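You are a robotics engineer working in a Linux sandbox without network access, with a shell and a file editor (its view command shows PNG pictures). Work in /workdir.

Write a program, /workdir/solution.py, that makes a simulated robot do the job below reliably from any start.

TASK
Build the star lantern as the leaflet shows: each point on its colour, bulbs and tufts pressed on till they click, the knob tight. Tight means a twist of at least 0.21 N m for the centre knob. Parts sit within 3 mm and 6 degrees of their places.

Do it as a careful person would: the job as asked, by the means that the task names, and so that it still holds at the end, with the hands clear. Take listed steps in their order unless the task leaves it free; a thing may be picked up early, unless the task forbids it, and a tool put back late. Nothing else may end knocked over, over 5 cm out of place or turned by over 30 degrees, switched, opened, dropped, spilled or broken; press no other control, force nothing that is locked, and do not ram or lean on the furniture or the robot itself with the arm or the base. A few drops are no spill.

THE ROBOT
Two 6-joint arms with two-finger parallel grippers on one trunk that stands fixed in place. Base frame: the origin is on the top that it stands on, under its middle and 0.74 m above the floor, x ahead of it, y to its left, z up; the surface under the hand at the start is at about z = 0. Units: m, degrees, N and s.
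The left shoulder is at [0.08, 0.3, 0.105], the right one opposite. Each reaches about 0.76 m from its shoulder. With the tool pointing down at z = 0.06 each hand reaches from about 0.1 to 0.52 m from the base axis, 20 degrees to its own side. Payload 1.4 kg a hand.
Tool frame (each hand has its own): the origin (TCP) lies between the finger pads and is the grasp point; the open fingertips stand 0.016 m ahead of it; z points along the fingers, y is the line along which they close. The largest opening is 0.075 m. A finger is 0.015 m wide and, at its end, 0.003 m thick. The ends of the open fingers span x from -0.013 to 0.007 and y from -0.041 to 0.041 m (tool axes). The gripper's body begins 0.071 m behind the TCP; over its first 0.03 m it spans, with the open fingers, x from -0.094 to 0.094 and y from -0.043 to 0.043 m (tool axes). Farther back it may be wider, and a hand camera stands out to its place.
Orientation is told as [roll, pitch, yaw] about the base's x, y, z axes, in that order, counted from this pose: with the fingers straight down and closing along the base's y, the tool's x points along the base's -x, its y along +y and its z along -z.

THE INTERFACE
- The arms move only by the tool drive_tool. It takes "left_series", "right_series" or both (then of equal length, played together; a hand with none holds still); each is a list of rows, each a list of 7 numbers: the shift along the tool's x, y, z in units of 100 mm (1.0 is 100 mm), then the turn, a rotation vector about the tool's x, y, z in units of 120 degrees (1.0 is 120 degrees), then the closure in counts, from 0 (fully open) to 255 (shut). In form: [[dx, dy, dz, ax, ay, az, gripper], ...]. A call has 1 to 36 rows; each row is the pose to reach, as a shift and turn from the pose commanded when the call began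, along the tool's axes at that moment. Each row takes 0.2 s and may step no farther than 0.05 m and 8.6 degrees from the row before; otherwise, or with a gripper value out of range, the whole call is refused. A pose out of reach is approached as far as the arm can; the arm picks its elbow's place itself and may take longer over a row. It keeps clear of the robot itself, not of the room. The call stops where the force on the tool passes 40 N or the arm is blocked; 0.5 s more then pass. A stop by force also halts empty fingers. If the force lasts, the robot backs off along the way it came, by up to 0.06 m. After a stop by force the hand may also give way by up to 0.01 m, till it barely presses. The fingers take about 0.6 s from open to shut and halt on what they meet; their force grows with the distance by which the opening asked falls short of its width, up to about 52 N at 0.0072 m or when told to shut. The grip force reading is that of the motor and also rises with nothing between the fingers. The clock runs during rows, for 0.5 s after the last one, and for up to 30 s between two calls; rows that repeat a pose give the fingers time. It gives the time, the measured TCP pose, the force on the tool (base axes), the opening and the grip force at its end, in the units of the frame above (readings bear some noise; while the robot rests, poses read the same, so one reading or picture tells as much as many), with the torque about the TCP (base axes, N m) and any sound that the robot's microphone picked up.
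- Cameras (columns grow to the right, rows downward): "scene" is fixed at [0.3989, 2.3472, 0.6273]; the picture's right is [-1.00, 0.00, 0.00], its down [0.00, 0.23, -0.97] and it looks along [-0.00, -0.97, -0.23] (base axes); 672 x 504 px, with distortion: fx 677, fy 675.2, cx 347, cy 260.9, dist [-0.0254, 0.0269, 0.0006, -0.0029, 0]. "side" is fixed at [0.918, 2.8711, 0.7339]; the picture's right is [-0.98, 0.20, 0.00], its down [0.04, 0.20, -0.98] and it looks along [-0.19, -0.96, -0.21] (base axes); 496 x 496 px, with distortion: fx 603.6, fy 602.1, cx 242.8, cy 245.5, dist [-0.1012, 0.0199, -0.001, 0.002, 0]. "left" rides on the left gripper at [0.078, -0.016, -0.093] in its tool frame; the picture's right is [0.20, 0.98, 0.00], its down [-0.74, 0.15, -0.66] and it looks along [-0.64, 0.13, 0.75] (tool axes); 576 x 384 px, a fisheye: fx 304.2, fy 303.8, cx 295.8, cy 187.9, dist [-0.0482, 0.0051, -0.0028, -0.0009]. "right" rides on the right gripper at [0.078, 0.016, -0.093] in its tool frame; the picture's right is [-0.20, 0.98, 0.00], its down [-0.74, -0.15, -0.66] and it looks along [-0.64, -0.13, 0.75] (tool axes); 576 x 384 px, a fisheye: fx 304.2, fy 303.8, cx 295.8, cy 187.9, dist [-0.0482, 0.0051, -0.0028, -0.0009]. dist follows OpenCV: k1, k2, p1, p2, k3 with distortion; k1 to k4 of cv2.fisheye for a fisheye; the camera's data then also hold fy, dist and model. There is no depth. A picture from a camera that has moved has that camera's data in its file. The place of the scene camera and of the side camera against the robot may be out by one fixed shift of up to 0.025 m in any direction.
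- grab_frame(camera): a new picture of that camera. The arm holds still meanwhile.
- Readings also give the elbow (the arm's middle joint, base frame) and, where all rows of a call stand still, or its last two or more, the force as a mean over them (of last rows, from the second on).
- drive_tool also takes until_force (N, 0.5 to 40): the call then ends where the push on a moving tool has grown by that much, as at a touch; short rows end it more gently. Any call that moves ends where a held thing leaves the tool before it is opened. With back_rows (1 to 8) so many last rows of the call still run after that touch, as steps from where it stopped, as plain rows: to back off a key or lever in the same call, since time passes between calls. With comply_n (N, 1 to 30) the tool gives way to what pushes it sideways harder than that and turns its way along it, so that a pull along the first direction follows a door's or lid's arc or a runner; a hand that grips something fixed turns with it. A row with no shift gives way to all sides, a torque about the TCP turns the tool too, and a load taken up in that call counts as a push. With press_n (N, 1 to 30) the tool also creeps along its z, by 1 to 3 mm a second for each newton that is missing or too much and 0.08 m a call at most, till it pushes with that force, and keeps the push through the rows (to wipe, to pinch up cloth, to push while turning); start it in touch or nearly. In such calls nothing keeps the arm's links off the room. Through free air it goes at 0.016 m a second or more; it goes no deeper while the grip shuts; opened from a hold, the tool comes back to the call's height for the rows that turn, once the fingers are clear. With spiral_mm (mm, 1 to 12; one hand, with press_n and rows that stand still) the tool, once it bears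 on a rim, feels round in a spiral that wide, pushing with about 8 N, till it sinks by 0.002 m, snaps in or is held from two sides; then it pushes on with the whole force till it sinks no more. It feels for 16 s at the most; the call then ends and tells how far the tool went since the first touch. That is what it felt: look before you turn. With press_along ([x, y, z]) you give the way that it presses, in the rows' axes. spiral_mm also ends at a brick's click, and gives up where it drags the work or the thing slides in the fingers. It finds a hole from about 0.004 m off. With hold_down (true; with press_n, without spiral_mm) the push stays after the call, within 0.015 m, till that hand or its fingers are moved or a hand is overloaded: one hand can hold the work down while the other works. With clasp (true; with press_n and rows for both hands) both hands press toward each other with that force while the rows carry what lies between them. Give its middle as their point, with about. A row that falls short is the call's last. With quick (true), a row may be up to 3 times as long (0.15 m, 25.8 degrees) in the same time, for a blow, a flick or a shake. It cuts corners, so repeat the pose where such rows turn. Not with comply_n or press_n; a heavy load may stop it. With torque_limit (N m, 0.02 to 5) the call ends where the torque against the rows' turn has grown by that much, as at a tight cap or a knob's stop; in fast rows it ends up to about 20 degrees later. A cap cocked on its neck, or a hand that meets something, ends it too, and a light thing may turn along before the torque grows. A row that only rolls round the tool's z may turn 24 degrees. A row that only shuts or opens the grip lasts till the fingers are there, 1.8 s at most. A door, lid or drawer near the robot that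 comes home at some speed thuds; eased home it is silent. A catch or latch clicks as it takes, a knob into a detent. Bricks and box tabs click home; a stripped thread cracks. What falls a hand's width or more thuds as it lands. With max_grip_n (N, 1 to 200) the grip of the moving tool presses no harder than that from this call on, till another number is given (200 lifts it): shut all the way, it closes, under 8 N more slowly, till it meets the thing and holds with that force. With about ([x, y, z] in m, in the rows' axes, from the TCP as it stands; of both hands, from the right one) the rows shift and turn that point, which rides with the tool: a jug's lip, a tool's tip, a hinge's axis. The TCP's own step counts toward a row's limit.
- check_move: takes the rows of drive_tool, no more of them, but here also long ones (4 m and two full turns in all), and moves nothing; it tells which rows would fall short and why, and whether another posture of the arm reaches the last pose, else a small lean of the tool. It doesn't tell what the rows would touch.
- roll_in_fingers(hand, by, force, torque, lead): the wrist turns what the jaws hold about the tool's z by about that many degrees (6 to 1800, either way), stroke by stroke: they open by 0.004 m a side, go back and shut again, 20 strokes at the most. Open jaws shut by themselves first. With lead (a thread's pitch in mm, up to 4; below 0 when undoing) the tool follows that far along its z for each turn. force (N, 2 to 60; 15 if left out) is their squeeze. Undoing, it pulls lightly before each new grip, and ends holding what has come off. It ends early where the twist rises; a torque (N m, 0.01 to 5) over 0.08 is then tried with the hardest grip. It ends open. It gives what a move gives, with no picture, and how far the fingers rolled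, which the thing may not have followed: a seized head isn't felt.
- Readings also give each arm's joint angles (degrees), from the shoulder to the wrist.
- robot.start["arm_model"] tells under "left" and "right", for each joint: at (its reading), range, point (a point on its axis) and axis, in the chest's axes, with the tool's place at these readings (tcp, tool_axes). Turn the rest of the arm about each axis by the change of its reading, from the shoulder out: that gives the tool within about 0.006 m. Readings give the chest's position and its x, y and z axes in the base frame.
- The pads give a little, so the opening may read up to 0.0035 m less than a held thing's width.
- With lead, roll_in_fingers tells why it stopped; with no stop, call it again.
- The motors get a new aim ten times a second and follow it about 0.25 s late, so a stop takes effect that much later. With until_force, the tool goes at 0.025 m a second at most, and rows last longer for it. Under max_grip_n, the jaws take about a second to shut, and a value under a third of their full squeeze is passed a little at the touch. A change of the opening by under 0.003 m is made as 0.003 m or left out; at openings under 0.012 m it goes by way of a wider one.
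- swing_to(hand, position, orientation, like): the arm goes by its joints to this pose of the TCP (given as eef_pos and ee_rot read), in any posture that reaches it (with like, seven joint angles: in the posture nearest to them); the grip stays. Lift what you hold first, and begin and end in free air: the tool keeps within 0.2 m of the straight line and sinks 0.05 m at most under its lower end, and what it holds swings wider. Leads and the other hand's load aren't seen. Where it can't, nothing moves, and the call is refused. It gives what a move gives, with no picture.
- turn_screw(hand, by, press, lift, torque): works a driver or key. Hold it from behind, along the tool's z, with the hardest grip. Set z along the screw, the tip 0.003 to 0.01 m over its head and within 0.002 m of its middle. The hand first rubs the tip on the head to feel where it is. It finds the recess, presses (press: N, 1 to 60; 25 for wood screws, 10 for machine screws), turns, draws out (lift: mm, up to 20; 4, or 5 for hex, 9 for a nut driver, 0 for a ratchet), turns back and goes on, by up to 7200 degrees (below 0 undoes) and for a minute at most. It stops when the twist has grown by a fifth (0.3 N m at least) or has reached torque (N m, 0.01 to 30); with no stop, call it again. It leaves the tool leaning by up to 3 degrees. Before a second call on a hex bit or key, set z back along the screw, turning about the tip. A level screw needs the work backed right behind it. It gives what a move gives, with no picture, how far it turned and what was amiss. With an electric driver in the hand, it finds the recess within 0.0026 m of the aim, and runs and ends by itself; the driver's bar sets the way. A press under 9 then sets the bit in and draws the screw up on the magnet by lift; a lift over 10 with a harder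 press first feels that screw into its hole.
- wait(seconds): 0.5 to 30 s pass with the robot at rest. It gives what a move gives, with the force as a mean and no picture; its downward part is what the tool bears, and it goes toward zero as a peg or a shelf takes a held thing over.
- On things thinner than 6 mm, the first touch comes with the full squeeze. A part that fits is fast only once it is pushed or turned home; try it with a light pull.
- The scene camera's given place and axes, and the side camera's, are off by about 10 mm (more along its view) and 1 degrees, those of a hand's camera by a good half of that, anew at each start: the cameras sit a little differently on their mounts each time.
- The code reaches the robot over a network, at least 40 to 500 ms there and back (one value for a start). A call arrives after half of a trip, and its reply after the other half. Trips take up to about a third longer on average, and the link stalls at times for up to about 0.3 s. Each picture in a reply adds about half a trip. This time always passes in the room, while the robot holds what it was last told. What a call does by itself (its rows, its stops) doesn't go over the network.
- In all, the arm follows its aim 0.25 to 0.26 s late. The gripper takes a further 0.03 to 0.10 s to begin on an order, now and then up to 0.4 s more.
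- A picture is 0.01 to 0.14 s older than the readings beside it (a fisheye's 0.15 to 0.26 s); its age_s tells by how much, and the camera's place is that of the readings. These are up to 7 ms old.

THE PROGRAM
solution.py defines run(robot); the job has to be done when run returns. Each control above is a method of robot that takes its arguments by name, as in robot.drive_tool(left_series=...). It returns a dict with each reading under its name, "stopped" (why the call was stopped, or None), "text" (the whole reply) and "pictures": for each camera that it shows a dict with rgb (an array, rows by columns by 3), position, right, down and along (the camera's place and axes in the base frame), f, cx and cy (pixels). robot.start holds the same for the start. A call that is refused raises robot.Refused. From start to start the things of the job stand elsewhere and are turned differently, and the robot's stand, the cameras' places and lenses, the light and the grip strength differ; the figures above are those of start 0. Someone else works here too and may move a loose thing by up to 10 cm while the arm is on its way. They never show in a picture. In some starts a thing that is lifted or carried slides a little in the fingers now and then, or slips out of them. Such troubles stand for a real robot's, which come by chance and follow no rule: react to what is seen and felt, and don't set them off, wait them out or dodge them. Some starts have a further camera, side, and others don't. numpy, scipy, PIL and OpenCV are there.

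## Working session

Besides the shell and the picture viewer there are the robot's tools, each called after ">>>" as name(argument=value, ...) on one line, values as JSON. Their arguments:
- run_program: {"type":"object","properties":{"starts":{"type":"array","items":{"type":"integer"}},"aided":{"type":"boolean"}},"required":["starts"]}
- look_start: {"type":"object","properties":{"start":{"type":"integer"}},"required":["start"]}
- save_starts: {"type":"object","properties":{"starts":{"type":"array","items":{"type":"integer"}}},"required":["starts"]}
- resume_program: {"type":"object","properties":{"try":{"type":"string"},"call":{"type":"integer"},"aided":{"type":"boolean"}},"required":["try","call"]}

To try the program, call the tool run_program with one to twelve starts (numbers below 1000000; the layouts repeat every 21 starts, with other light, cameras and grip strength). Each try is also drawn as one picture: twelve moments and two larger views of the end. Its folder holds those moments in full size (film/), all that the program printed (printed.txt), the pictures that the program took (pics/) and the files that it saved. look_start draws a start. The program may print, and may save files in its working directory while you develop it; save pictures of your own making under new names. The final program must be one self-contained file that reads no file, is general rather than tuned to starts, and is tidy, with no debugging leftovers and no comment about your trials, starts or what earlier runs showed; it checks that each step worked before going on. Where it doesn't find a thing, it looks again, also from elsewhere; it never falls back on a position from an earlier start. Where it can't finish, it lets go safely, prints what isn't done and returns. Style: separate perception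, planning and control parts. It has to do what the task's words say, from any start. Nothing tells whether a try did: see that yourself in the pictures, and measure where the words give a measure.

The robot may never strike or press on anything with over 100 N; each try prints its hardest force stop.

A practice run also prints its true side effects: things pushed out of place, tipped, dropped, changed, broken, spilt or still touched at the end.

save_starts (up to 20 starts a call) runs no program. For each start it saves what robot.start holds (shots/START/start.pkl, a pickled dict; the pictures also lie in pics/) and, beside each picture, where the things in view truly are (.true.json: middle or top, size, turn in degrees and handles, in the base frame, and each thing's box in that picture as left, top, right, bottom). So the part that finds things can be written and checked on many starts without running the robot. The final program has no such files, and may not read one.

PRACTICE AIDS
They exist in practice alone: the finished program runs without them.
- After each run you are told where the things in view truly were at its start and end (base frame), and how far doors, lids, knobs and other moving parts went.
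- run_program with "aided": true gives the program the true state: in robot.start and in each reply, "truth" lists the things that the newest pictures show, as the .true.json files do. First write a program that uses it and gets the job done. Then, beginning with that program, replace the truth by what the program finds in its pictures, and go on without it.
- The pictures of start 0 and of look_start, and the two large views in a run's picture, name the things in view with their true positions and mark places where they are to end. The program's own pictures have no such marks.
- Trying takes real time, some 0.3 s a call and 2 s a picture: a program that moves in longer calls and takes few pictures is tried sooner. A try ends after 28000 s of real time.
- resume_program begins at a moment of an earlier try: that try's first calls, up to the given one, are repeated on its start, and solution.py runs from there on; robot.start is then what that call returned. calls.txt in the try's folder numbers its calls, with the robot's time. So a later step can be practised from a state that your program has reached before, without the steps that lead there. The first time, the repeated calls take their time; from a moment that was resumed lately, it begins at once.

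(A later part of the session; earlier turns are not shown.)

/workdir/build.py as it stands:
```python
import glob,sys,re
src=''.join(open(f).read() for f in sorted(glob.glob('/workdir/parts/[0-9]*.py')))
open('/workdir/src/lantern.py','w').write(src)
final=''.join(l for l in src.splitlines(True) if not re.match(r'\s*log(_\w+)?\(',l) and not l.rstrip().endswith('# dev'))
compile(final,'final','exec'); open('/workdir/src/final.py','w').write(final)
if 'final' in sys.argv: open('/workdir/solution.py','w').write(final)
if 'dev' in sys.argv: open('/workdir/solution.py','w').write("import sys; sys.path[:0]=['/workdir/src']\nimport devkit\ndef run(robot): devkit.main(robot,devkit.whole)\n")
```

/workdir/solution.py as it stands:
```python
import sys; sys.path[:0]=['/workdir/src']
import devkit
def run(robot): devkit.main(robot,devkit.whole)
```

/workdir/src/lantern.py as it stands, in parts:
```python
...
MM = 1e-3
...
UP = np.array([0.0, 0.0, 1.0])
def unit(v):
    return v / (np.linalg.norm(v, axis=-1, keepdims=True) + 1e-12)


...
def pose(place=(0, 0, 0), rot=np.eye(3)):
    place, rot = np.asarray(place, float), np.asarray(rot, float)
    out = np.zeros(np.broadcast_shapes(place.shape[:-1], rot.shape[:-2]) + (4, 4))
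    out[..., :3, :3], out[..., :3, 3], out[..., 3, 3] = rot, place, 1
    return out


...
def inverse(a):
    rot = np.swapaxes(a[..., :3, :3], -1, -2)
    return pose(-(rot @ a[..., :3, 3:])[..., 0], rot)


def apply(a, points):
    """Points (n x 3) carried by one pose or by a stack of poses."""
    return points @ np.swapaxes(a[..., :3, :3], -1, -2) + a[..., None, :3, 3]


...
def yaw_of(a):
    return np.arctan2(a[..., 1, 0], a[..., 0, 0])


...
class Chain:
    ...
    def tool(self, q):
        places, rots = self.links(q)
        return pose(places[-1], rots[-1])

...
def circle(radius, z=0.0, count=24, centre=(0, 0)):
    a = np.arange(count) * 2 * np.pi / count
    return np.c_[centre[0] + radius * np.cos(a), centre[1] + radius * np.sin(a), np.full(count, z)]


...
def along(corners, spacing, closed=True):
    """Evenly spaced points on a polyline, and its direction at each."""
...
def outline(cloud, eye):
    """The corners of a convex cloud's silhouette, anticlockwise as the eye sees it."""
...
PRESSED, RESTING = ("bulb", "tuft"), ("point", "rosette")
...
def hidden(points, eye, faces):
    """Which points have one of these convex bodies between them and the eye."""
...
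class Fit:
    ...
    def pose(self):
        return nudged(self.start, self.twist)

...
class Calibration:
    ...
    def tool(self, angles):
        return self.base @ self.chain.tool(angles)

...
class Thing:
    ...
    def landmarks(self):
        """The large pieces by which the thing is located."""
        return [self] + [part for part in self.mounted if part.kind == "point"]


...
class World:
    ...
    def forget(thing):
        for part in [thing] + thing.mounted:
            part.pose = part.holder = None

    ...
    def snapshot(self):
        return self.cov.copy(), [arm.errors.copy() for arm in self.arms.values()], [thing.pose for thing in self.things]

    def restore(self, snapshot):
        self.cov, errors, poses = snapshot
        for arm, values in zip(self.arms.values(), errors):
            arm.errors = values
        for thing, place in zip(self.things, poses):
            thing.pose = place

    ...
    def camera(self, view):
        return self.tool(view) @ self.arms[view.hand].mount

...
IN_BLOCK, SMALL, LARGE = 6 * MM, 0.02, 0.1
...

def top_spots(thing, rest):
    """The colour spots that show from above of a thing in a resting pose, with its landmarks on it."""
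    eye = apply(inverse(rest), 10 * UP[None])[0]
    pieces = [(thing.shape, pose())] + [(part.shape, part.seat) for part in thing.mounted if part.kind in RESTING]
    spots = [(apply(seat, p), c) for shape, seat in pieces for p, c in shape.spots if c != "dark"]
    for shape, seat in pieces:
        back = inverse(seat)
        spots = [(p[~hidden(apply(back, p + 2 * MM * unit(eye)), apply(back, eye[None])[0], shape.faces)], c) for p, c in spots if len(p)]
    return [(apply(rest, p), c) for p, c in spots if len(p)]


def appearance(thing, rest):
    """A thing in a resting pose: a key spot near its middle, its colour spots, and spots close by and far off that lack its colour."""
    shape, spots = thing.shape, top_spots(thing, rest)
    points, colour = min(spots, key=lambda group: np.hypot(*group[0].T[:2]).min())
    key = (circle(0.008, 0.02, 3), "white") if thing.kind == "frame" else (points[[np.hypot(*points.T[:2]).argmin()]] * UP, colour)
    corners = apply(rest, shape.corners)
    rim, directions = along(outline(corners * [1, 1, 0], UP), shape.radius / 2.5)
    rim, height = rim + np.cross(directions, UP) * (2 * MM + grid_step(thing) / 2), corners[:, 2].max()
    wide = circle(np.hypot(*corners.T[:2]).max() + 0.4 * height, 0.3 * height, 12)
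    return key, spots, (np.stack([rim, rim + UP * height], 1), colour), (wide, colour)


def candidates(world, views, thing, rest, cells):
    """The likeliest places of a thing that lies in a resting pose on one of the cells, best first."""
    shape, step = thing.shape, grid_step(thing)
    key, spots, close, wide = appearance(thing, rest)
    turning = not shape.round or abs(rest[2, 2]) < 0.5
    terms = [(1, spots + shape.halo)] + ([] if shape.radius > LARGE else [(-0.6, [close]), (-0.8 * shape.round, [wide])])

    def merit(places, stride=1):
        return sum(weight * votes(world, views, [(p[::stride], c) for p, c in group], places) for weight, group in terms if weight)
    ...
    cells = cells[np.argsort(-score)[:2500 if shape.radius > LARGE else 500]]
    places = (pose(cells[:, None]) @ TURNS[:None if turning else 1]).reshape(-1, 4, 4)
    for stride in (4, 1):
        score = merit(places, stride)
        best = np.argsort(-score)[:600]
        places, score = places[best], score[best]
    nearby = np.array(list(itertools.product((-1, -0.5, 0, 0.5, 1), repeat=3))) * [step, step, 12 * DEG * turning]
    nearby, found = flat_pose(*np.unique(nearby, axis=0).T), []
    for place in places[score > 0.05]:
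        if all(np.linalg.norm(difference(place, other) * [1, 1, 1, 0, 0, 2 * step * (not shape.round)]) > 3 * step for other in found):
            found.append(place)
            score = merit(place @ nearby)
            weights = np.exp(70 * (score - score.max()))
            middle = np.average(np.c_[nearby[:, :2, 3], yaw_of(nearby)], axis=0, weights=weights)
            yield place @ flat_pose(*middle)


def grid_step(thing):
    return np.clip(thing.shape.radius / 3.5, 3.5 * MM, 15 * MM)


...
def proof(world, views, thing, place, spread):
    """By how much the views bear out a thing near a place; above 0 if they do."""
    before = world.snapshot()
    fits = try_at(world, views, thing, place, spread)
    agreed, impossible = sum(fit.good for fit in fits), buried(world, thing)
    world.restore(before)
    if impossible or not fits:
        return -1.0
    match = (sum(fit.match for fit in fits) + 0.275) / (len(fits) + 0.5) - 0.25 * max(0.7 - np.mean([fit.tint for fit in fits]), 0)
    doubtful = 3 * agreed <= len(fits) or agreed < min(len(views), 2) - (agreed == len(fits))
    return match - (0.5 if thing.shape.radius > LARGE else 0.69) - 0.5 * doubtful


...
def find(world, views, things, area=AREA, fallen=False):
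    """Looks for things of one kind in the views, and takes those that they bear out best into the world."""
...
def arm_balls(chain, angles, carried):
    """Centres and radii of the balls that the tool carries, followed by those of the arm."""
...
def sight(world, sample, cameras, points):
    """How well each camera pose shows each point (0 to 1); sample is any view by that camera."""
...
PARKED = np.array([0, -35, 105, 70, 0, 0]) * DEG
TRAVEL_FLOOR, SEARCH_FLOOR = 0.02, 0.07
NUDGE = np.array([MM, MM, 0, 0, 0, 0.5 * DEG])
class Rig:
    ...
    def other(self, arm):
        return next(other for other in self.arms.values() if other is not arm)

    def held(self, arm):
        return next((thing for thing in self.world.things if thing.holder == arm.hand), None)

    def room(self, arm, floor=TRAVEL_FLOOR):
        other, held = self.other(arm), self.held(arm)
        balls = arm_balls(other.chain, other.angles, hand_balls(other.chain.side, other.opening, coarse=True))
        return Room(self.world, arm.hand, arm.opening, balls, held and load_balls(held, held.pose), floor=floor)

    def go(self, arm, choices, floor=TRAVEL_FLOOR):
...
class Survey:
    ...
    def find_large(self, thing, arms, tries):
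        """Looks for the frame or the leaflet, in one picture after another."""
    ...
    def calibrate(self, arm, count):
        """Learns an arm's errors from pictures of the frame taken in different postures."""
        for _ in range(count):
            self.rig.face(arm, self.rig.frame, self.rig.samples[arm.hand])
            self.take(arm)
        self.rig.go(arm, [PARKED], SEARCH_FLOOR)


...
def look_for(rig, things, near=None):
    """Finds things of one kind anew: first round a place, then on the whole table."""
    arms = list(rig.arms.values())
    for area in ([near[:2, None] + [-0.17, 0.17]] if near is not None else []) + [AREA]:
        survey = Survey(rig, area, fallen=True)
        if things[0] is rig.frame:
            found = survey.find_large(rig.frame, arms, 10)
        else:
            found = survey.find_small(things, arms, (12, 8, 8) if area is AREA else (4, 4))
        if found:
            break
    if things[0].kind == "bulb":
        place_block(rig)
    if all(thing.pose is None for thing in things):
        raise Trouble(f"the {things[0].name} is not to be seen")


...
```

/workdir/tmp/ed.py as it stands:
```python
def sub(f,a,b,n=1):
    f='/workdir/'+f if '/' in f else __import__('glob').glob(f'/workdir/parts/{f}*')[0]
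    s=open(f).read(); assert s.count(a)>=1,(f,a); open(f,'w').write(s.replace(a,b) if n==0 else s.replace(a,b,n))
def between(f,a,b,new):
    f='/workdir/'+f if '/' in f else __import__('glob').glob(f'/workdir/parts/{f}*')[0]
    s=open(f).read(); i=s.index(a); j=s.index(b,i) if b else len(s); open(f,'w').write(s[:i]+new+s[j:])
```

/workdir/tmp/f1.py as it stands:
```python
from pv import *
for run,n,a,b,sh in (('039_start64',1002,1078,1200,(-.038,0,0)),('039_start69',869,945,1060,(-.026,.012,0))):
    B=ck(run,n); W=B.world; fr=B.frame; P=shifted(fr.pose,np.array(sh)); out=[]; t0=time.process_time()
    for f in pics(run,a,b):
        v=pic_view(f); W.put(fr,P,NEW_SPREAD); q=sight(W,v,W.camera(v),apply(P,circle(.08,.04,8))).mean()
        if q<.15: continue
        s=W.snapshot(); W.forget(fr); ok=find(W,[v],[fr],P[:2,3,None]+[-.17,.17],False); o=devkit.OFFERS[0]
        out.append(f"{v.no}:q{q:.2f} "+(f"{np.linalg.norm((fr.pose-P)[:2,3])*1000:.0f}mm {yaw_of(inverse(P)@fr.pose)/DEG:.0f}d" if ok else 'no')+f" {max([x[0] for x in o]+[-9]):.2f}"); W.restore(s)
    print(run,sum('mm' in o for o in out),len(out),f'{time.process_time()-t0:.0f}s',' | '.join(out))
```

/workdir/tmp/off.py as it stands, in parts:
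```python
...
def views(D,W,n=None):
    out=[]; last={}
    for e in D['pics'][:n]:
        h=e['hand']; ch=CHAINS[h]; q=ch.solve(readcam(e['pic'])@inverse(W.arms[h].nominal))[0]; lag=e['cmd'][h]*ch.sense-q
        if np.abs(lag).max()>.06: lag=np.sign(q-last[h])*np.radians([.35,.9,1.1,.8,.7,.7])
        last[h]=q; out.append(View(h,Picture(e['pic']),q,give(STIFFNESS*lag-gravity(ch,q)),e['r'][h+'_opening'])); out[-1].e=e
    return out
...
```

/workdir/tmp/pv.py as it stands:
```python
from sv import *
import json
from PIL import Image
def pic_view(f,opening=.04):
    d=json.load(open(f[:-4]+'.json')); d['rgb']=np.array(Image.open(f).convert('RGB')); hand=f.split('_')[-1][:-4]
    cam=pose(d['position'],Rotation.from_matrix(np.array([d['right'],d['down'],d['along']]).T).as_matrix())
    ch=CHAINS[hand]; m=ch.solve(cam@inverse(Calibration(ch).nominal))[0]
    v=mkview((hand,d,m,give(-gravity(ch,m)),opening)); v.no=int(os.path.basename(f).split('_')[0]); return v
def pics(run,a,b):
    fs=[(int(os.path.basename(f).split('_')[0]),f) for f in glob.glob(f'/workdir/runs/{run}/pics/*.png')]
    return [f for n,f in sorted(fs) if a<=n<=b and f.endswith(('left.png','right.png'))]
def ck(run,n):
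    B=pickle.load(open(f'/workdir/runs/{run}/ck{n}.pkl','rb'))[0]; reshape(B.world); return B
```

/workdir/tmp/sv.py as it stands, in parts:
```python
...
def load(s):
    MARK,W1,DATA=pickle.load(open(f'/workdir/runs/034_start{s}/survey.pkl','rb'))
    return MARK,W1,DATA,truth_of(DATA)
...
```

```bash
cd /workdir/tmp && python - <<'EOF'
from ed import *
between('45','def top_spots','def candidates','''def top_spots(thing, rest):
    """The colour spots that show from above of a thing in a resting pose, and of the tops of the large parts on it."""
    eye, parts = apply(inverse(rest), 10 * UP[None])[0], [part for part in thing.mounted if part.kind in RESTING]
    spots = thing.shape.spots + [(apply(part.seat, p), c) for part in parts for p, c in part.shape.spots[:1]]
    for shape, back in [(thing.shape, pose())] + [(part.shape, inverse(part.seat)) for part in parts]:
        spots = [(p[~hidden(apply(back, p + 2 * MM * unit(eye)), apply(back, eye[None])[0], shape.faces)], c) for p, c in spots]
        spots = [(p, c) for p, c in spots if len(p) and c != "dark"]
    return [(apply(rest, p), c) for p, c in spots]


def appearance(thing, rest):
    """A thing in a resting pose: a key spot near its middle, its colour spots, and spots close by and far off that lack its colour."""
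    shape, spots = thing.shape, top_spots(thing, rest)
    points, colour = min(spots, key=lambda group: np.hypot(*group[0].T[:2]).min())
    key = (circle(0.008, 0.02, 3), "white") if thing.kind == "frame" else (points[[np.hypot(*points.T[:2]).argmin()]] * UP, colour)
    corners = apply(rest, shape.corners)
    rim, directions = along(outline(corners * [1, 1, 0], UP), shape.radius / 2.5)
    rim, height = rim + np.cross(directions, UP) * (2 * MM + grid_step(thing) / 2), corners[:, 2].max()
    wide = circle(np.hypot(*corners.T[:2]).max() + 0.4 * height, 0.3 * height, 12)
    return key, spots, (np.stack([rim, rim + UP * height], 1), colour), (wide, colour)


''')
sub('45','for place in places[score > 0.05]:','for place in places[score > 0.05 - 0.1 * bool(thing.mounted)]:')
sub('45','return match - (0.5 if thing.shape.radius > LARGE else 0.69) - 0.5 * doubtful','return match - (0.5 if thing.shape.radius > LARGE and not thing.landmarks[1:] else 0.69) - 0.5 * doubtful')
sub('67','''            found = survey.find_large(rig.frame, arms, 10)
''','''            found = survey.find_large(rig.frame, arms, 10)
            if found:
                survey.calibrate(rig.arms[survey.views[-1].hand], 2)
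''')
EOF
cd .. && python build.py dev && cd tmp && python f1.py | cut -c1-900
```

```text
039_start64 22 22 58s 1080:q0.62 3mm -1d 0.15 | 1082:q0.86 3mm -2d 0.13 | 1084:q0.62 1mm -1d 0.11 | 1086:q0.88 1mm -1d 0.15 | 1088:q0.49 1mm -1d 0.11 | 1090:q0.52 2mm -1d 0.12 | 1092:q0.72 3mm -1d 0.12 | 1094:q0.72 2mm -1d 0.12 | 1096:q0.84 1mm -1d 0.14 | 1098:q0.62 4mm -1d 0.13 | 1102:q0.62 2mm -1d 0.13 | 1106:q0.22 2mm -1d 0.10 | 1131:q0.55 3mm -1d 0.15 | 1135:q0.25 3mm -1d 0.12 | 1137:q0.46 1mm -1d 0.15 | 1153:q0.68 1mm -1d 0.16 | 1165:q0.75 2mm -1d 0.15 | 1167:q0.59 2mm -1d 0.13 | 1171:q0.62 2mm -1d 0.12 | 1177:q0.82 3mm -1d 0.13 | 1183:q0.75 4mm -1d 0.14 | 1191:q0.15 2mm -1d 0.10
039_start69 24 24 62s 948:q0.87 2mm -0d 0.19 | 950:q0.54 2mm 0d 0.19 | 952:q0.75 1mm -0d 0.16 | 954:q0.68 2mm -0d 0.17 | 956:q0.95 1mm -0d 0.17 | 959:q0.88 2mm -1d 0.16 | 961:q0.72 1mm 0d 0.20 | 963:q0.34 1mm -0d 0.12 | 965:q0.62 2mm -0d 0.12 | 967:q0.93 2mm 0d 0.16 | 971:q0.26 3mm -0d 0.19 | 975:q0.61 2mm 0d 0.12 | 981:q0.49 3mm -0d 0.15 | 994:q0.20 1mm -0d 0.09 | 1002:q0.62 2mm -0d 0.15 | 1009:q0.23 2mm 0d 0.12 | 1019:q0.33 2mm -0d 0.11 | 1021:q0.85 3mm -0d 0.16 | 1027:q0.55 2mm -0d 0.16 | 1046:q0.31 3mm -0d 0.18 | 1050:q0.46 2mm -0d 0.14 | 1052:q0.19 2mm -0d 0.14 | 1054:q0.46 2mm 0d 0.16 | 1060:q0.82 2mm -0d 0.19
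```

```bash
cd /workdir/tmp && cat >> pv.py <<'EOF'
def call_pics(run):
    calls=[int(l.split()[0]) for l in open(f'/workdir/runs/{run}/calls.txt') if 'grab_frame' in l]
    return dict(zip(calls,pics(run,1,99999)))
def cks(run): return sorted(int(os.path.basename(f)[2:-4]) for f in glob.glob(f'/workdir/runs/{run}/ck*.pkl'))
EOF
cat > f3.py <<'EOF'
from pv import *
for run in sys.argv[1:]:
  CP=call_pics(run); K=cks(run)
  for k,k2 in list(zip(K,K[1:]))[4:11]:
    B=ck(run,k); W=B.world; fr=B.frame; P=fr.pose; out=[]; t0=time.process_time()
    for n in [c for c in CP if k-2<=c<k+14]:
        v=pic_view(CP[n]); W.put(fr,P,NEW_SPREAD); q=sight(W,v,W.camera(v),apply(P,circle(.08,.04,8))).mean()
        if q<.15 or len(out)>2: continue
        s=W.snapshot(); W.forget(fr); ok=find(W,[v],[fr],AREA,False); o=devkit.OFFERS[0]
        out.append(f"{n}:q{q:.2f} "+(f"{np.linalg.norm((fr.pose-P)[:2,3])*1000:.0f}mm {yaw_of(inverse(P)@fr.pose)/DEG:.0f}d" if ok else 'NO')+f" {max([x[0] for x in o]+[-9]):.2f}"); W.restore(s)
    print(run,len(fr.landmarks)-1,f'{time.process_time()-t0:.0f}s',' | '.join(out),flush=True)
EOF
python f3.py 039_start70 & python f3.py 039_start73; wait
```

```text
039_start70 0 1s 222:q0.38 1mm -0d 0.23
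039_start73 0 1s 187:q0.50 NO -0.44
039_start70 0 2s 261:q0.60 1mm 0d 0.23 | 263:q0.53 1mm 0d 0.21 | 267:q0.17 1mm -0d 0.24
039_start73 0 4s 226:q0.62 1mm -0d 0.29 | 228:q0.31 2mm 0d 0.27 | 230:q0.17 NO -0.79
039_start70 1 2s 320:q0.62 1mm 0d 0.11
039_start70 2 2s 359:q0.37 1mm 0d 0.15
039_start73 1 4s 255:q0.38 1mm 0d 0.10 | 268:q0.38 1mm -0d 0.09
039_start70 3 4s 396:q0.38 0mm -0d 0.12 | 409:q0.38 NO -0.03
039_start73 2 3s 288:q0.38 1mm 0d 0.14
039_start70 4 2s 431:q0.36 1mm 0d 0.12
039_start70 5 5s 493:q0.86 2mm 0d 0.07
039_start73 3 7s 319:q0.50 1mm 0d 0.15 | 321:q0.20 1mm -0d 0.17 | 330:q0.20 1mm -0d 0.16
039_start73 4 3s 351:q0.50 1mm 0d 0.14
039_start73 5 4s 401:q0.75 2mm 0d 0.18 | 414:q0.62 NO -0.03
```

```bash
cd /workdir/tmp && python - <<'EOF'
from ed import *
sub('65','''        other, held = self.other(arm), self.held(arm)
        balls = arm_balls(other.chain, other.angles''','''        other, held = self.other(arm), self.held(arm)
        if self.frame.pose is None and self.frame.mounted:
            floor = LANTERN_HEIGHT
        balls = arm_balls(other.chain, other.angles''')
sub('65','TRAVEL_FLOOR, SEARCH_FLOOR = 0.02, 0.07','TRAVEL_FLOOR, SEARCH_FLOOR, LANTERN_HEIGHT = 0.02, 0.07, 0.085')
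EOF
cd .. && python build.py dev; sed -n 1,60p runs/039_start77/log.txt | cut -c1-150 | grep -v "^   find \(red\|whi\|blu\|gre\|yel\|ros\|kno\|tuf\|bul\)" | head -50; python - <<'EOF'
import pickle,numpy as np
np.set_printoptions(precision=1,suppress=True,linewidth=200)
f=open('/workdir/runs/039_start77/moves.pkl','rb')
while True:
    m=pickle.load(f)
    if m[0]>60: break
    if np.abs(m[5]-m[6]).max()>.06: print(m[0],m[1],m[3],'from',np.degrees(m[4]),'to',np.degrees(m[5]),'got',np.degrees(m[6]))
EOF
```

```text
   find frame 1 views  False [] 0s
   find frame 1 views  True [ 0.29 -0.6  -1.  ] 1s
   find leaflet 1 views  False [-1. -1. -1.] 0s
   find leaflet 1 views  True [0.3  0.24 0.17] 0s
   fit #6 frame good1 m0.91 t0.99 n841 [-0.28 -3.24 -7.62 -1.07  0.86  1.38]
   fit #8 frame good1 m0.89 t0.98 n681 [ 1.76 -0.82  0.98  0.13  0.18  0.12]
   fit #10 frame good1 m0.92 t0.99 n731 [ 0.91  1.67 -0.09 -0.34 -0.1   0.11]
   fit #13 frame good1 m0.87 t0.99 n895 [-0.97 -1.58 -0.98  0.18 -0.1   0.04]
   fit #15 frame good1 m0.90 t0.98 n982 [-0.34 -0.21  0.   -0.12 -0.11  0.  ]
   fit #18 frame good1 m0.90 t0.97 n917 [-16.28   6.22  -4.21  -0.06  -2.51  -0.07]
   fit #20 frame good1 m0.87 t0.93 n1012 [-2.41 -7.01 -0.33  0.89 -0.64  0.05]
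   fit #22 frame good1 m0.85 t0.99 n1084 [ 0.35 -1.66 -1.64  0.11  0.15 -0.11]
   fit #24 frame good1 m0.85 t0.99 n1044 [-1.9  -0.95  0.18  0.08 -0.17 -0.01]
   fit #26 frame good1 m0.89 t0.96 n1024 [ 0.34 -0.28  1.   -0.12  0.04  0.09]
   fit #1 leaflet good1 m0.93 t0.90 n72 [ 4.64  1.18 -5.47  8.64 -0.21 -0.01]
   fit #6 leaflet good1 m1.00 t0.97 n64 [-4.98 -0.66  2.93  5.47  6.5   4.77]
   fit #10 leaflet good1 m1.00 t0.96 n45 [ 5.68  7.03  8.54  4.06 -5.9  -2.55]
   fit #13 leaflet good1 m1.00 t0.97 n55 [-2.87 -7.69  5.79 -6.23  5.29  2.61]
   fit #18 leaflet good1 m1.00 t0.97 n82 [ 3.52 -4.21  6.92 -7.64 -0.51  4.95]
   fit #20 leaflet good1 m1.00 t0.97 n66 [-3.03  0.51  3.17  5.38 -0.79  7.82]
   fit #26 leaflet good1 m1.00 t0.96 n48 [-2.06  0.71 -0.66 -2.49  3.27  8.59]
   fit #24 leaflet good1 m0.99 t0.95 n69 [-3.48  2.14 -2.35  6.79 -4.29  1.73]
  SHORT [-61.69   3.24  -9.58  29.6    4.18 -25.57] 
   fit #46 frame good0 m0.56 t0.72 n722 [-0.49 -1.1  -0.31  0.08 -0.01 -0.09]
  SHORT [-13.13   1.8  -10.27  40.43  11.21 -63.98] 
   fit #51 frame good0 m0.50 t0.69 n703 [-0.09 -0.44 -0.14  0.03  0.01 -0.02]
  !! frame moved in survey @51
  SHORT [-22.85   1.88 -14.84  40.67   9.98 -22.  ] 
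   find frame 1 views  False [] 0s
   find frame 1 views  True [0.26] 0s
   fit #58 frame good1 m0.90 t0.99 n904 [-0.63  0.48  0.22  0.01 -0.04 -0.14]
   fit #60 frame good1 m0.91 t0.99 n849 [ 0.16 -0.19 -0.52 -0.04  0.12 -0.06]
   fit #62 frame good1 m0.92 t0.99 n874 [-0.63 -0.62 -0.36  0.08 -0.14 -0.01]
   fit #64 frame good1 m0.90 t0.97 n1033 [-0.03 -0.42 -0.15  0.08 -0.02 -0.04]
   fit #66 frame good1 m0.91 t0.99 n870 [-0.08  0.4   0.17 -0.05 -0.08  0.1 ]
   fit #69 frame good1 m0.88 t0.97 n960 [-1.   -3.06 -0.25  0.05  0.01 -0.29]
   fit #71 frame good1 m0.81 t0.97 n998 [ 0.82 -0.23 -0.25  0.    0.06  0.02]
   fit #73 frame good1 m0.85 t0.98 n708 [-0.6  -0.11 -0.07 -0.02 -0.02 -0.02]
   fit #76 frame good1 m0.88 t0.97 n1082 [ 0.75  1.33  0.43 -0.12  0.04  0.05]
   fit #78 frame good1 m0.88 t0.99 n1001 [ 0.11  1.56  0.65 -0.16 -0.05  0.04]
   fit #58 leaflet good1 m1.00 t0.95 n33 [ 3.31 -5.34  1.9  -6.71  1.26  2.03]
   fit #60 leaflet good1 m0.98 t0.96 n53 [-0.99  1.75 -1.39 -1.69  0.05  0.98]
   fit #64 leaflet good1 m0.97 t0.96 n39 [-0.1   1.4  -0.5   0.11 -0.08  0.94]
   fit #78 leaflet good1 m0.98 t0.97 n56 [ 2.39  1.38 -0.97  5.05 -4.46  6.63]
   fit #76 leaflet good1 m0.99 t0.97 n68 [ 1.9   1.48  0.2   5.62 -7.15  1.81]
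   fit #71 leaflet good1 m1.00 t0.95 n49 [ 3.47 -4.99  2.38 -4.81  0.02  6.75]
   fit #56 leaflet good1 m1.00 t0.97 n80 [ 1.68  1.22  1.21  6.86 -5.83 -0.51]
44 right travel from [ 96.   37.9  63.7  34.6 -14.   94.7] to [ 21.8  40.7  52.1  69.8 -10.3  64.9] got [ 85.4  38.6  60.9  40.  -14.   90.4]
49 right travel from [ 83.   38.4  60.9  41.  -13.6  89.6] to [70.2 38.9 51.7 80.7 -4.  25.2] got [ 83.4  38.3  61.3  39.9 -15.   90.3]
52 right travel from [ 83.   38.3  61.   41.  -14.5  88.4] to [60.3 39.  47.1 80.9 -5.6 66.6] got [ 83.5  38.3  61.5  39.9 -15.4  88.5]
```

```bash
cd /workdir && cat parts/10_geometry.py | sed -n 60,145p
```

```text
def shifted(a, shift):
    return pose(a[..., :3, 3] + shift, a[..., :3, :3])


def nudged(a, twist):
    """A pose shifted and turned about its own origin, along its parent's axes."""
    return pose(a[:3, 3] + twist[:3], Rotation.from_rotvec(twist[3:]).as_matrix() @ a[:3, :3])


def difference(a, b):
    """The twist that nudges pose b into pose a."""
    return np.r_[a[:3, 3] - b[:3, 3], Rotation.from_matrix(a[:3, :3] @ b[:3, :3].T).as_rotvec()]


def yaw_of(a):
    return np.arctan2(a[..., 1, 0], a[..., 0, 0])


def bearing(v):
    return np.arctan2(v[..., 1], v[..., 0])


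def lean_of(a):
    return np.arccos(np.clip(a[2, 2], -1, 1))


DOWN = np.diag([-1.0, 1.0, -1.0])


def tool_turn(heading, pitch, roll=0.0):
    """Tool axes for fingers that lean from straight down by pitch toward heading."""
    return turn(2, heading) @ turn(1, -np.asarray(pitch)) @ turn(2, roll) @ DOWN


class Chain:
    """Kinematics of one arm. Joint values count in the sense of the link axes."""

    LIFT, UPPER, FORE = np.array([0.02, 0, 0]), np.array([0, 0, 0.264]), np.array([-0.06, 0, 0.245])
    WRIST, TOOL = np.array([0, 0, 0.074]), np.array([0.044, 0, 0.1663])
    AXES, RESERVE = (2, 1, 1, 1, 0, 2), np.array([1, 1, 1, 3.5, 1, 1]) * DEG

    def __init__(self, side):
        self.side = side
        self.base = np.array([0.06, 0.3 * side, 0.105])
        self.sense = np.array([-side, 1, 1, 1, -side, -side])
        ends = np.array([[-148, -88, 2, -88, -88, -118], [173, 118, 175, 88, 88, 118]]) * DEG * self.sense
        self.low, self.high = ends.min(0), ends.max(0)

    def links(self, q):
        """Places of shoulder, elbow, two wrist joints and tool; axes of the six links."""
        rots = list(itertools.accumulate((turn(a, q[..., i]) for i, a in enumerate(self.AXES)), np.matmul))
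        steps = [rots[0] @ self.LIFT, rots[1] @ self.UPPER, rots[2] @ self.FORE, rots[3] @ self.WRIST, rots[5] @ self.TOOL]
        return self.base + np.cumsum(steps, axis=0), rots

    def tool(self, q):
        places, rots = self.links(q)
        return pose(places[-1], rots[-1])

    def jacobian(self, q, point=None):
        """Twist of a point that rides with the tool, per unit of each joint."""
        places, rots = self.links(q)
        axes = np.array([rot[:, a] for rot, a in zip(rots, self.AXES)])
        pivots = np.vstack([self.base, places[:4], places[3]])
        return np.vstack([np.cross(axes, (places[4] if point is None else point) - pivots).T, axes.T])

    def solve(self, tool, offset=0.0):
        """Joint values for tool poses, and the angle left to the nearest limit of motors that read less by offset."""
        rot = tool[..., :3, :3]
        wrist = tool[..., :3, 3] - rot @ self.TOOL - self.base
        q1 = bearing(wrist)
        rest = turn(2, -q1) @ rot
        total = np.arctan2(rest[..., 0, 2], rest[..., 2, 2]) % (2 * np.pi)
        r = np.hypot(wrist[..., 0], wrist[..., 1]) - self.LIFT[0] - self.WRIST[2] * np.sin(total)
        z = wrist[..., 2] - self.WRIST[2] * np.cos(total)
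        a, b = self.UPPER[2], np.linalg.norm(self.FORE)
        bend = np.arccos(np.clip((r * r + z * z - a * a - b * b) / (2 * a * b), -1, 1))
        q2 = np.arctan2(r, z) - np.arctan2(b * np.sin(bend), a + b * np.cos(bend))
        q3 = bend + np.arctan2(-self.FORE[0], self.FORE[2])
        q5 = -np.arcsin(np.clip(rest[..., 1, 2], -1, 1))
        q = np.stack([q1, q2, q3, wrap(total - q2 - q3), q5, np.arctan2(rest[..., 1, 0], rest[..., 1, 1])], -1)
        return q, np.minimum((np.minimum(q - offset - self.low, self.high - q + offset) - self.RESERVE).min(-1), bend / 3 - DEG)


CHAINS = {"left": Chain(1), "right": Chain(-1)}
```

```bash
cd /workdir && sed -n 38,58p runs/039_start77/calls.txt | tr '\n' ';' ; cd tmp; python - <<'EOF'
from pv import *
CP=call_pics('039_start77'); print({k:os.path.basename(v) for k,v in CP.items() if 38<k<58})
f=open('/workdir/runs/039_start77/moves.pkl','rb')
while True:
    m=pickle.load(f)
    if m[0]>58: break
    if m[0]>34: print(m[0],m[1],m[3],'to',np.degrees(m[5]).round(),'got',np.degrees(m[6]).round(),CHAINS[m[1]].tool(m[6])[:3,3])
EOF
ls ../runs/039_start77/film
```

```text
38 109.7 s drive_tool;39 110.0 s grab_frame;40 114.3 s drive_tool;41 114.6 s grab_frame;42 118.3 s drive_tool;43 118.5 s grab_frame;44 120.6 s drive_tool;45 121.6 s swing_to;46 121.8 s grab_frame;47 154.2 s drive_tool;48 154.4 s grab_frame;49 155.8 s drive_tool;50 156.8 s swing_to;51 157.1 s grab_frame;52 158.8 s drive_tool;53 159.8 s swing_to;54 160.1 s grab_frame;55 163.3 s drive_tool;56 163.6 s grab_frame;57 170.5 s drive_tool;58 170.8 s grab_frame;{39: '054_left.png', 41: '056_left.png', 43: '059_right.png', 46: '062_right.png', 48: '065_left.png', 51: '068_right.png', 54: '071_right.png', 56: '074_right.png'}
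36 right travel to [ 60.   2. 113.  58. -48.  39.] got [ 60.   2. 113.  58. -48.  39.] [ 0.07 -0.    0.15]
38 left travel to [ 78.  -3. 122.  78. -33.  68.] got [ 78.  -3. 122.  78. -32.  68.] [-0.02  0.5   0.12]
40 left travel to [47. 39. 52. 73.  5.  4.] got [47. 39. 52. 72.  5.  4.] [0.38 0.63 0.13]
42 right travel to [ 96.  38.  64.  35. -14.  95.] got [ 96.  38.  64.  35. -14.  95.] [-0.08  0.28  0.16]
44 right travel to [ 22.  41.  52.  70. -10.  65.] got [ 85.  39.  61.  40. -14.  90.] [0.02 0.29 0.16]
47 left travel to [ 42.  33.  68.  56. -15.  86.] got [ 42.  33.  68.  56. -15.  85.] [0.37 0.7  0.13]
49 right travel to [70. 39. 52. 81. -4. 25.] got [ 83.  38.  61.  40. -15.  90.] [0.04 0.29 0.16]
52 right travel to [60. 39. 47. 81. -6. 67.] got [ 84.  38.  61.  40. -15.  89.] [0.04 0.28 0.16]
55 right travel to [ 83.  -7. 101.  61.  11. 105.] got [ 83.  -8. 101.  61.  10. 104.] [0.09 0.05 0.2 ]
57 left travel to [ 22.   5.  93.  79.   1. -90.] got [ 22.   5.  93.  79.   1. -90.] [0.36 0.37 0.16]
00_0s.png
01_43s.png
02_86s.png
03_188s.png
04_271s.png
05_407s.png
06_562s.png
07_775s.png
08_1005s.png
09_1243s.png
10_1453s.png
11_1686s.png
```

```bash
cd /workdir && sed -n '/checkpoint 355/,/checkpoint 529/p' runs/039_start64/log.txt | grep -v "fit #.*good1\|trim" | cut -c1-140 | head -70; sed -n '/== rosette/,/checkpoint/p' runs/039_start73/log.txt | grep -v "fit #.*\(frame\|point\) good1\|trim" | cut -c1-140
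```

```text
checkpoint 355 left 11 cpu 77
  seat point [-366.14 -117.79   -5.87   -0.06   -0.01  -84.2 ]
  == white point right cost 4.10 pitch 30 [ 0.17 -0.21]  @355
  miss 0.86 
  grip off [ 1.27  1.32  0.64 -0.82  0.68 -0.29] 
  opening 0.0146 55.10 
  held [ 0.15  0.08  0.44 -0.33 -0.39  0.09] 
  !! TROUBLE there is no free way for the arm @366
  !! TROUBLE there is no free way for the arm @368
  set down [ 0.35 -0.53  0.17 -0.67  1.02  0.02] 
   TRUTH white star point [0.284, -0.139, 0.032] -44.0 tilt 0 [0.0, 0.063]
   find white point 4 views [array([ 259., -128.,    0.,    0.])] True [0.18 0.16 0.11] 6s
   find white point 4 views [array([ 260., -128.,    0.,    0.])] True [0.18 0.15 0.12] 9s
  seat point [-275.29  -38.29   -5.96   -0.07   -0.05  -32.99]
  == white point right cost 2.10 pitch 40 [ 0.26 -0.13]  @395
  miss 0.54 
  grip off [ 0.71  0.12  2.61 -0.65  0.43 -0.06] 
  opening 0.0146 54.60 
  held [ 1.51  0.    1.79 -0.25 -0.33 -0.35] 
  SHORT [-0.75  1.84 -4.21  2.01 -1.25 -1.3 ] 
  miss 1.54 
  seat point [ 4.95 -8.24 10.58  0.13  0.39 -0.01]
  seat point [ 0.25 -1.54  8.94 -0.08  0.38 -0.11]
  miss 1.61 
  miss 0.45 
  dipped point [-1.32 -0.07  2.28  0.46  0.97 -0.08]
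  seat point [-1.29 -0.24  0.98  0.5   1.07 -0.07]
   TRUTH white star point [0.564, -0.089, 0.038] -11.0 tilt 0 [0.006, 0.069]
  seat point [-0.71 -0.6  -0.09 -0.26  0.21  0.54]
checkpoint 429 left 10 cpu 105
  seat point [208.75  88.41  -5.82  -0.06  -0.1  -61.05]
  == blue point left cost 10.20 pitch 65 [0.71 0.07] [ 0.26 -0.13] @430
  SHORT [-0.8  -1.3   5.73 -4.9   0.64  0.3 ] 
  miss 1.41 
  miss 0.54 
  grip off [ 0.59  0.29  8.28 -0.24 -1.17 -0.01] 
  opening 0.0000 42.20 
  !! TROUBLE the fingers did not close on the blue point @445
   find blue point 4 views [array([716.,  73.,   0.,   0.])] True [0.15 0.12 0.12] 6s
   find blue point 4 views [array([714.,  73.,   0.,   0.])] True [0.14 0.11 0.05] 9s
  seat point [209.47  92.12  -5.7   -0.08  -0.09 -62.35]
  == blue point left cost 11.70 pitch 65 [0.71 0.07] [ 0.26 -0.13] @466
   fit #470 blue point good0 m0.86 t0.13 n183 [ 0.34  0.23 -2.23 -0.14 -0.28  0.01]
  miss 1.10 
  grip off [ 0.99  0.58 -1.29  0.42  0.52  0.08] 
  opening 0.0146 54.90 
  held [-1.39 -0.11 -0.26  0.11 -0.3  -0.2 ] 
  set down [1.59 2.6  0.08 0.49 0.17 0.42] 
   TRUTH blue star point [0.288, -0.133, 0.032] -29.0 tilt 0 [0.0, 0.063]
   fit #486 red point good0 m0.86 t0.16 n116 [-0.24 -0.12 -0.36 -0.02 -0.32  0.  ]
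  seat point [-242.6  -108.02   -5.73   -0.31   -0.19  -89.44]
  == blue point left cost 2.10 pitch 35 [ 0.26 -0.13]  @486
  miss 2.15 
  miss 0.33 
  grip off [ 0.37 -0.38  4.79  0.01  0.26 -0.04] 
  opening 0.0146 55.20 
  held [ 3.15  0.36  3.64 -0.19 -0.03  0.24] 
  miss 3.53 
  miss 1.16 
  seat point [-0.08  9.53 12.66  0.07  0.7  -0.13]
  seat point [-4.3   2.31  6.13  0.38  1.18 -0.05]
  miss 5.36 
  miss 0.52 
  dipped point [-0.52 -0.41  4.17 -0.24  1.07 -0.25]
  seat point [-0.46  0.87 -0.17  0.06  1.23 -0.09]
  seat point [-0.32  0.29  0.04  0.12 -0.07  0.11]
checkpoint 529 left 9 cpu 134
  == rosette left cost 1.20 pitch 25 [ 0.41 -0.13]  @401
   fit #403 rosette good1 m0.97 t0.98 n101 [ 2.9   2.08 -0.82 -0.5  -0.07 -0.12]
   fit #405 rosette good1 m0.95 t0.94 n93 [-2.7   0.42 -3.   -0.3  -0.09  0.08]
   fit #407 rosette good1 m0.93 t0.89 n89 [-1.41  0.8  -3.09 -0.34  1.3  -0.5 ]
  miss 0.94 
   fit #409 rosette good1 m0.94 t0.94 n79 [-0.24  0.42 -2.98 -0.34  0.31 -0.04]
  grip off [ 1.03 -0.04  0.32  0.04  0.16 -0.28] 
  opening 0.0258 35.00 
   fit #412 rosette good1 m0.95 t0.92 n76 [ 0.28  0.42 -3.37 -0.02 -0.08  0.  ]
  held [ 1.01  0.09 -0.03 -0.12 -0.15 -0.24] 
   fit #414 rosette good1 m0.92 t0.93 n76 [ 0.12  0.55 -3.28 -0.02  0.03 -0.03]
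  seat rosette [ 0.79 -0.81 28.69  0.23  0.36  0.  ]
   fit #416 rosette good1 m0.95 t0.92 n76 [ 0.08  0.56 -3.22 -0.03  0.13 -0.14]
  miss 0.47 
  dipped rosette [ 0.39 -0.7  23.35  1.28  1.61  0.  ]
  seat rosette [ 7.05 -3.8  22.64  4.95  5.16  0.  ]
  !! TROUBLE the rosette has come down beside its seat @419
   fit #423 rosette good1 m0.92 t0.93 n76 [ 0.08  0.61 -3.15 -0.11 -0.03  0.01]
  seat rosette [ 0.08 -0.17 29.16  0.    0.24 -0.  ]
   fit #425 rosette good1 m0.91 t0.92 n76 [ 0.05  0.61 -3.14 -0.14 -0.06  0.07]
  miss 0.55 
  dipped rosette [-0.14  0.41 23.65  1.47  1.89  0.  ]
  seat rosette [ 0.61  1.35  7.36  5.25  5.9  -0.  ]
   fit #432 rosette good1 m0.92 t0.90 n99 [ 0.32  0.21  0.23 -0.08  0.33 -0.14]
  seat rosette [-0.14  0.37  0.13 -0.2   0.05  0.  ]
checkpoint 432 left 7 cpu 91
```

```bash
cd /workdir && cat > tmp/go.py <<'EOF'
import sys,glob,re,numpy as np
np.set_printoptions(precision=1,suppress=True,linewidth=200)
D={}
for pat in sys.argv[1:]:
  for f in glob.glob(f'/workdir/runs/{pat}*/log.txt'):
    cur=''
    for l in open(f):
        s=l.strip()
        if s.startswith('=='): cur=s
        if s.startswith('grip off'):
            v=np.array(s[s.index('[')+1:s.index(']')].split(),float); k=[w for w in ('point','bulb','tuft','rosette','knob','slide') if w in cur][0]; D.setdefault(k,[]).append(v)
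            if abs(v[2])>3 or np.hypot(*v[:2])>2.5: print(f.split('/')[3],cur[:60],v)
for k,v in D.items(): v=np.array(v); print(k,len(v),'mean',v.mean(0),'sd',v.std(0))
EOF
python tmp/go.py 039 032
```

```text
039_start69 == green point left cost 8.90 pitch 60 [0.73 0.28] [0.38 0.4 [ 0.3  0.2  4.1 -0.2 -0.4 -1.1]
039_start69 == green point left cost 1.30 pitch 15 [0.39 0.4 ]  @381 [ 0.9  1.1  3.3  0.5 -0.1 -0.1]
039_start69 == tuft left cost 0.80 pitch 15 [0.25 0.02]  @787 [ 0.5 -1.   3.  -0.2 -0.1 -0.1]
039_start64 == bulb right cost 1.70 pitch 20 [0.23 0.13]  @47 [ 0.4 -0.7  3.3 -0.1  0.   0.1]
039_start64 == slide right [ 0.5  -0.06] [-40. -20.   0.] @278 [-0.2  1.  -3.4 -0.2  1.2  0.2]
039_start64 == red point right cost 8.40 pitch 55 [ 0.68 -0.11] [ 0.21 - [ 0.7  1.2  5.8  0.1 -0.3  0.1]
039_start64 == blue point left cost 10.20 pitch 65 [0.71 0.07] [ 0.26 -0 [ 0.6  0.3  8.3 -0.2 -1.2 -0. ]
039_start64 == blue point left cost 2.10 pitch 35 [ 0.26 -0.13]  @486 [ 0.4 -0.4  4.8  0.   0.3 -0. ]
039_start64 == green point right cost 8.90 pitch 60 [ 0.73 -0.19] [ 0.26 [ 1.8 -0.4  4.4  0.1 -0.7  0.1]
039_start64 == knob right cost 1.80 pitch 20 [0.08 0.15]  @625 [-0.1  0.4  3.5  0.4 -0.3 -0.3]
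039_start64 == tuft right cost 0.80 pitch 10 [0.14 0.04]  @936 [-0.8  0.2  4.9  0.3 -0.1 -0.1]
039_start64 == tuft right cost 1.10 pitch 25 [0.29 0.02]  @974 [ 0.1  1.1  3.6  0.7 -0.7 -0.2]
039_start64 == slide right [ 0.47 -0.08] [-50.  -0.   0.] @1002 [ 0.3 -0.2  5.3  0.4 -0.4  0.1]
039_start70 == yellow point left cost 0.90 pitch 20 [ 0.32 -0.04]  @286 [-0.  -0.8  5.7 -0.6 -0.2 -0.1]
039_start70 == green point left cost 8.60 pitch 60 [0.72 0.28] [ 0.34 -0 [ 0.7  0.3  6.  -0.5 -0.9 -1.2]
039_start70 == green point left cost 1.40 pitch 15 [ 0.34 -0.  ]  @459 [ 0.  -0.9  3.3 -0.1  0.1  0.1]
039_start70 == rosette left cost 2.20 pitch 40 [ 0.19 -0.23]  @493 [ 0.6 -1.6  5.1 -0.5 -0.7  0.4]
039_start70 == knob left cost 3.60 pitch 15 [ 0.02 -0.11]  @522 [-0.1  0.   3.7 -0.1 -0.2  0.1]
039_start70 == tuft left cost 0.80 pitch 15 [ 0.2  -0.08]  @836 [ 0.3 -1.1  3.1 -0.3 -0.3 -0. ]
039_start67 == slide left [0.49 0.18] [-20.  30.   0.] @91 [-0.3  0.7  3.4  0.1  0.3  0.2]
039_start67 == bulb right cost 2.80 pitch 35 [0.11 0.16]  @224 [ 0.7  0.6  3.8  0.2  0.1 -0.2]
039_start67 == rosette left cost 1.50 pitch 35 [ 0.19 -0.21]  @473 [ 0.1  0.2  3.3  0.  -0.1  0.1]
039_start77 == yellow point left cost 0.60 pitch 10 [0.37 0.15]  @271 [-0.3  0.5  3.2  0.1  0.1 -0. ]
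039_start77 == green point left cost 4.40 pitch 25 [0.45 0.62] [0.17 0.5 [-0.1  1.1  3.9  0.   0.1  0. ]
039_start77 == tuft left cost 0.70 pitch 15 [ 0.27 -0.06]  @667 [-0.5 -0.5  4.2  0.1 -0.  -0. ]
032_start32 == green point left cost 8.80 pitch 55 [0.72 0.3 ] [0.37 0.3 [ 1.3  0.8  3.6  0.4 -0.6  0.8]
032_start32 == rosette right cost 3.50 pitch 15 [ 0.43 -0.08] [0.24 0.1  [ 0.  -0.   3.4  1.   1.3 -0.8]
032_start37 == bulb right cost 2.20 pitch 30 [0.29 0.18]  @183 [ 0.6 -0.2  5.  -0.1 -0.2 -0.4]
032_start37 == bulb right cost 2.40 pitch 35 [0.17 0.21]  @219 [-0.7  0.3  3.5 -0.3  0.2 -0.1]
032_start37 == red point right cost 9.30 pitch 55 [ 0.65 -0.09] [0.46 0. [ 0.   0.3  4.7  0.7 -0.1  0.6]
032_start25 == bulb right cost 3.60 pitch 35 [0.11 0.16]  @134 [-0.3  1.4  3.8  0.2  0.1 -0.1]
bulb 50 mean [ 0.  -0.1  1.3  0.5  0.3  0.1] sd [0.6 0.6 1.2 0.4 0.5 0.4]
point 65 mean [ 0.3  0.2  1.9 -0.2  0.4  0. ] sd [0.6 0.6 1.9 0.5 0.9 0.4]
rosette 40 mean [ 0.2  0.1  1.  -0.   0.7 -0.1] sd [0.6 0.5 1.3 0.4 0.6 0.5]
knob 7 mean [ 0.4  0.1  1.5  0.3 -0.1 -0.1] sd [0.5 0.4 1.7 0.6 0.1 0.3]
tuft 33 mean [ 0.  -0.1  1.7  0.2  0.1  0. ] sd [0.5 0.7 1.1 0.3 0.3 0.2]
slide 8 mean [ 0.   0.   1.4 -0.   0.4  0.1] sd [0.5 0.6 2.4 0.2 0.4 0.2]
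```

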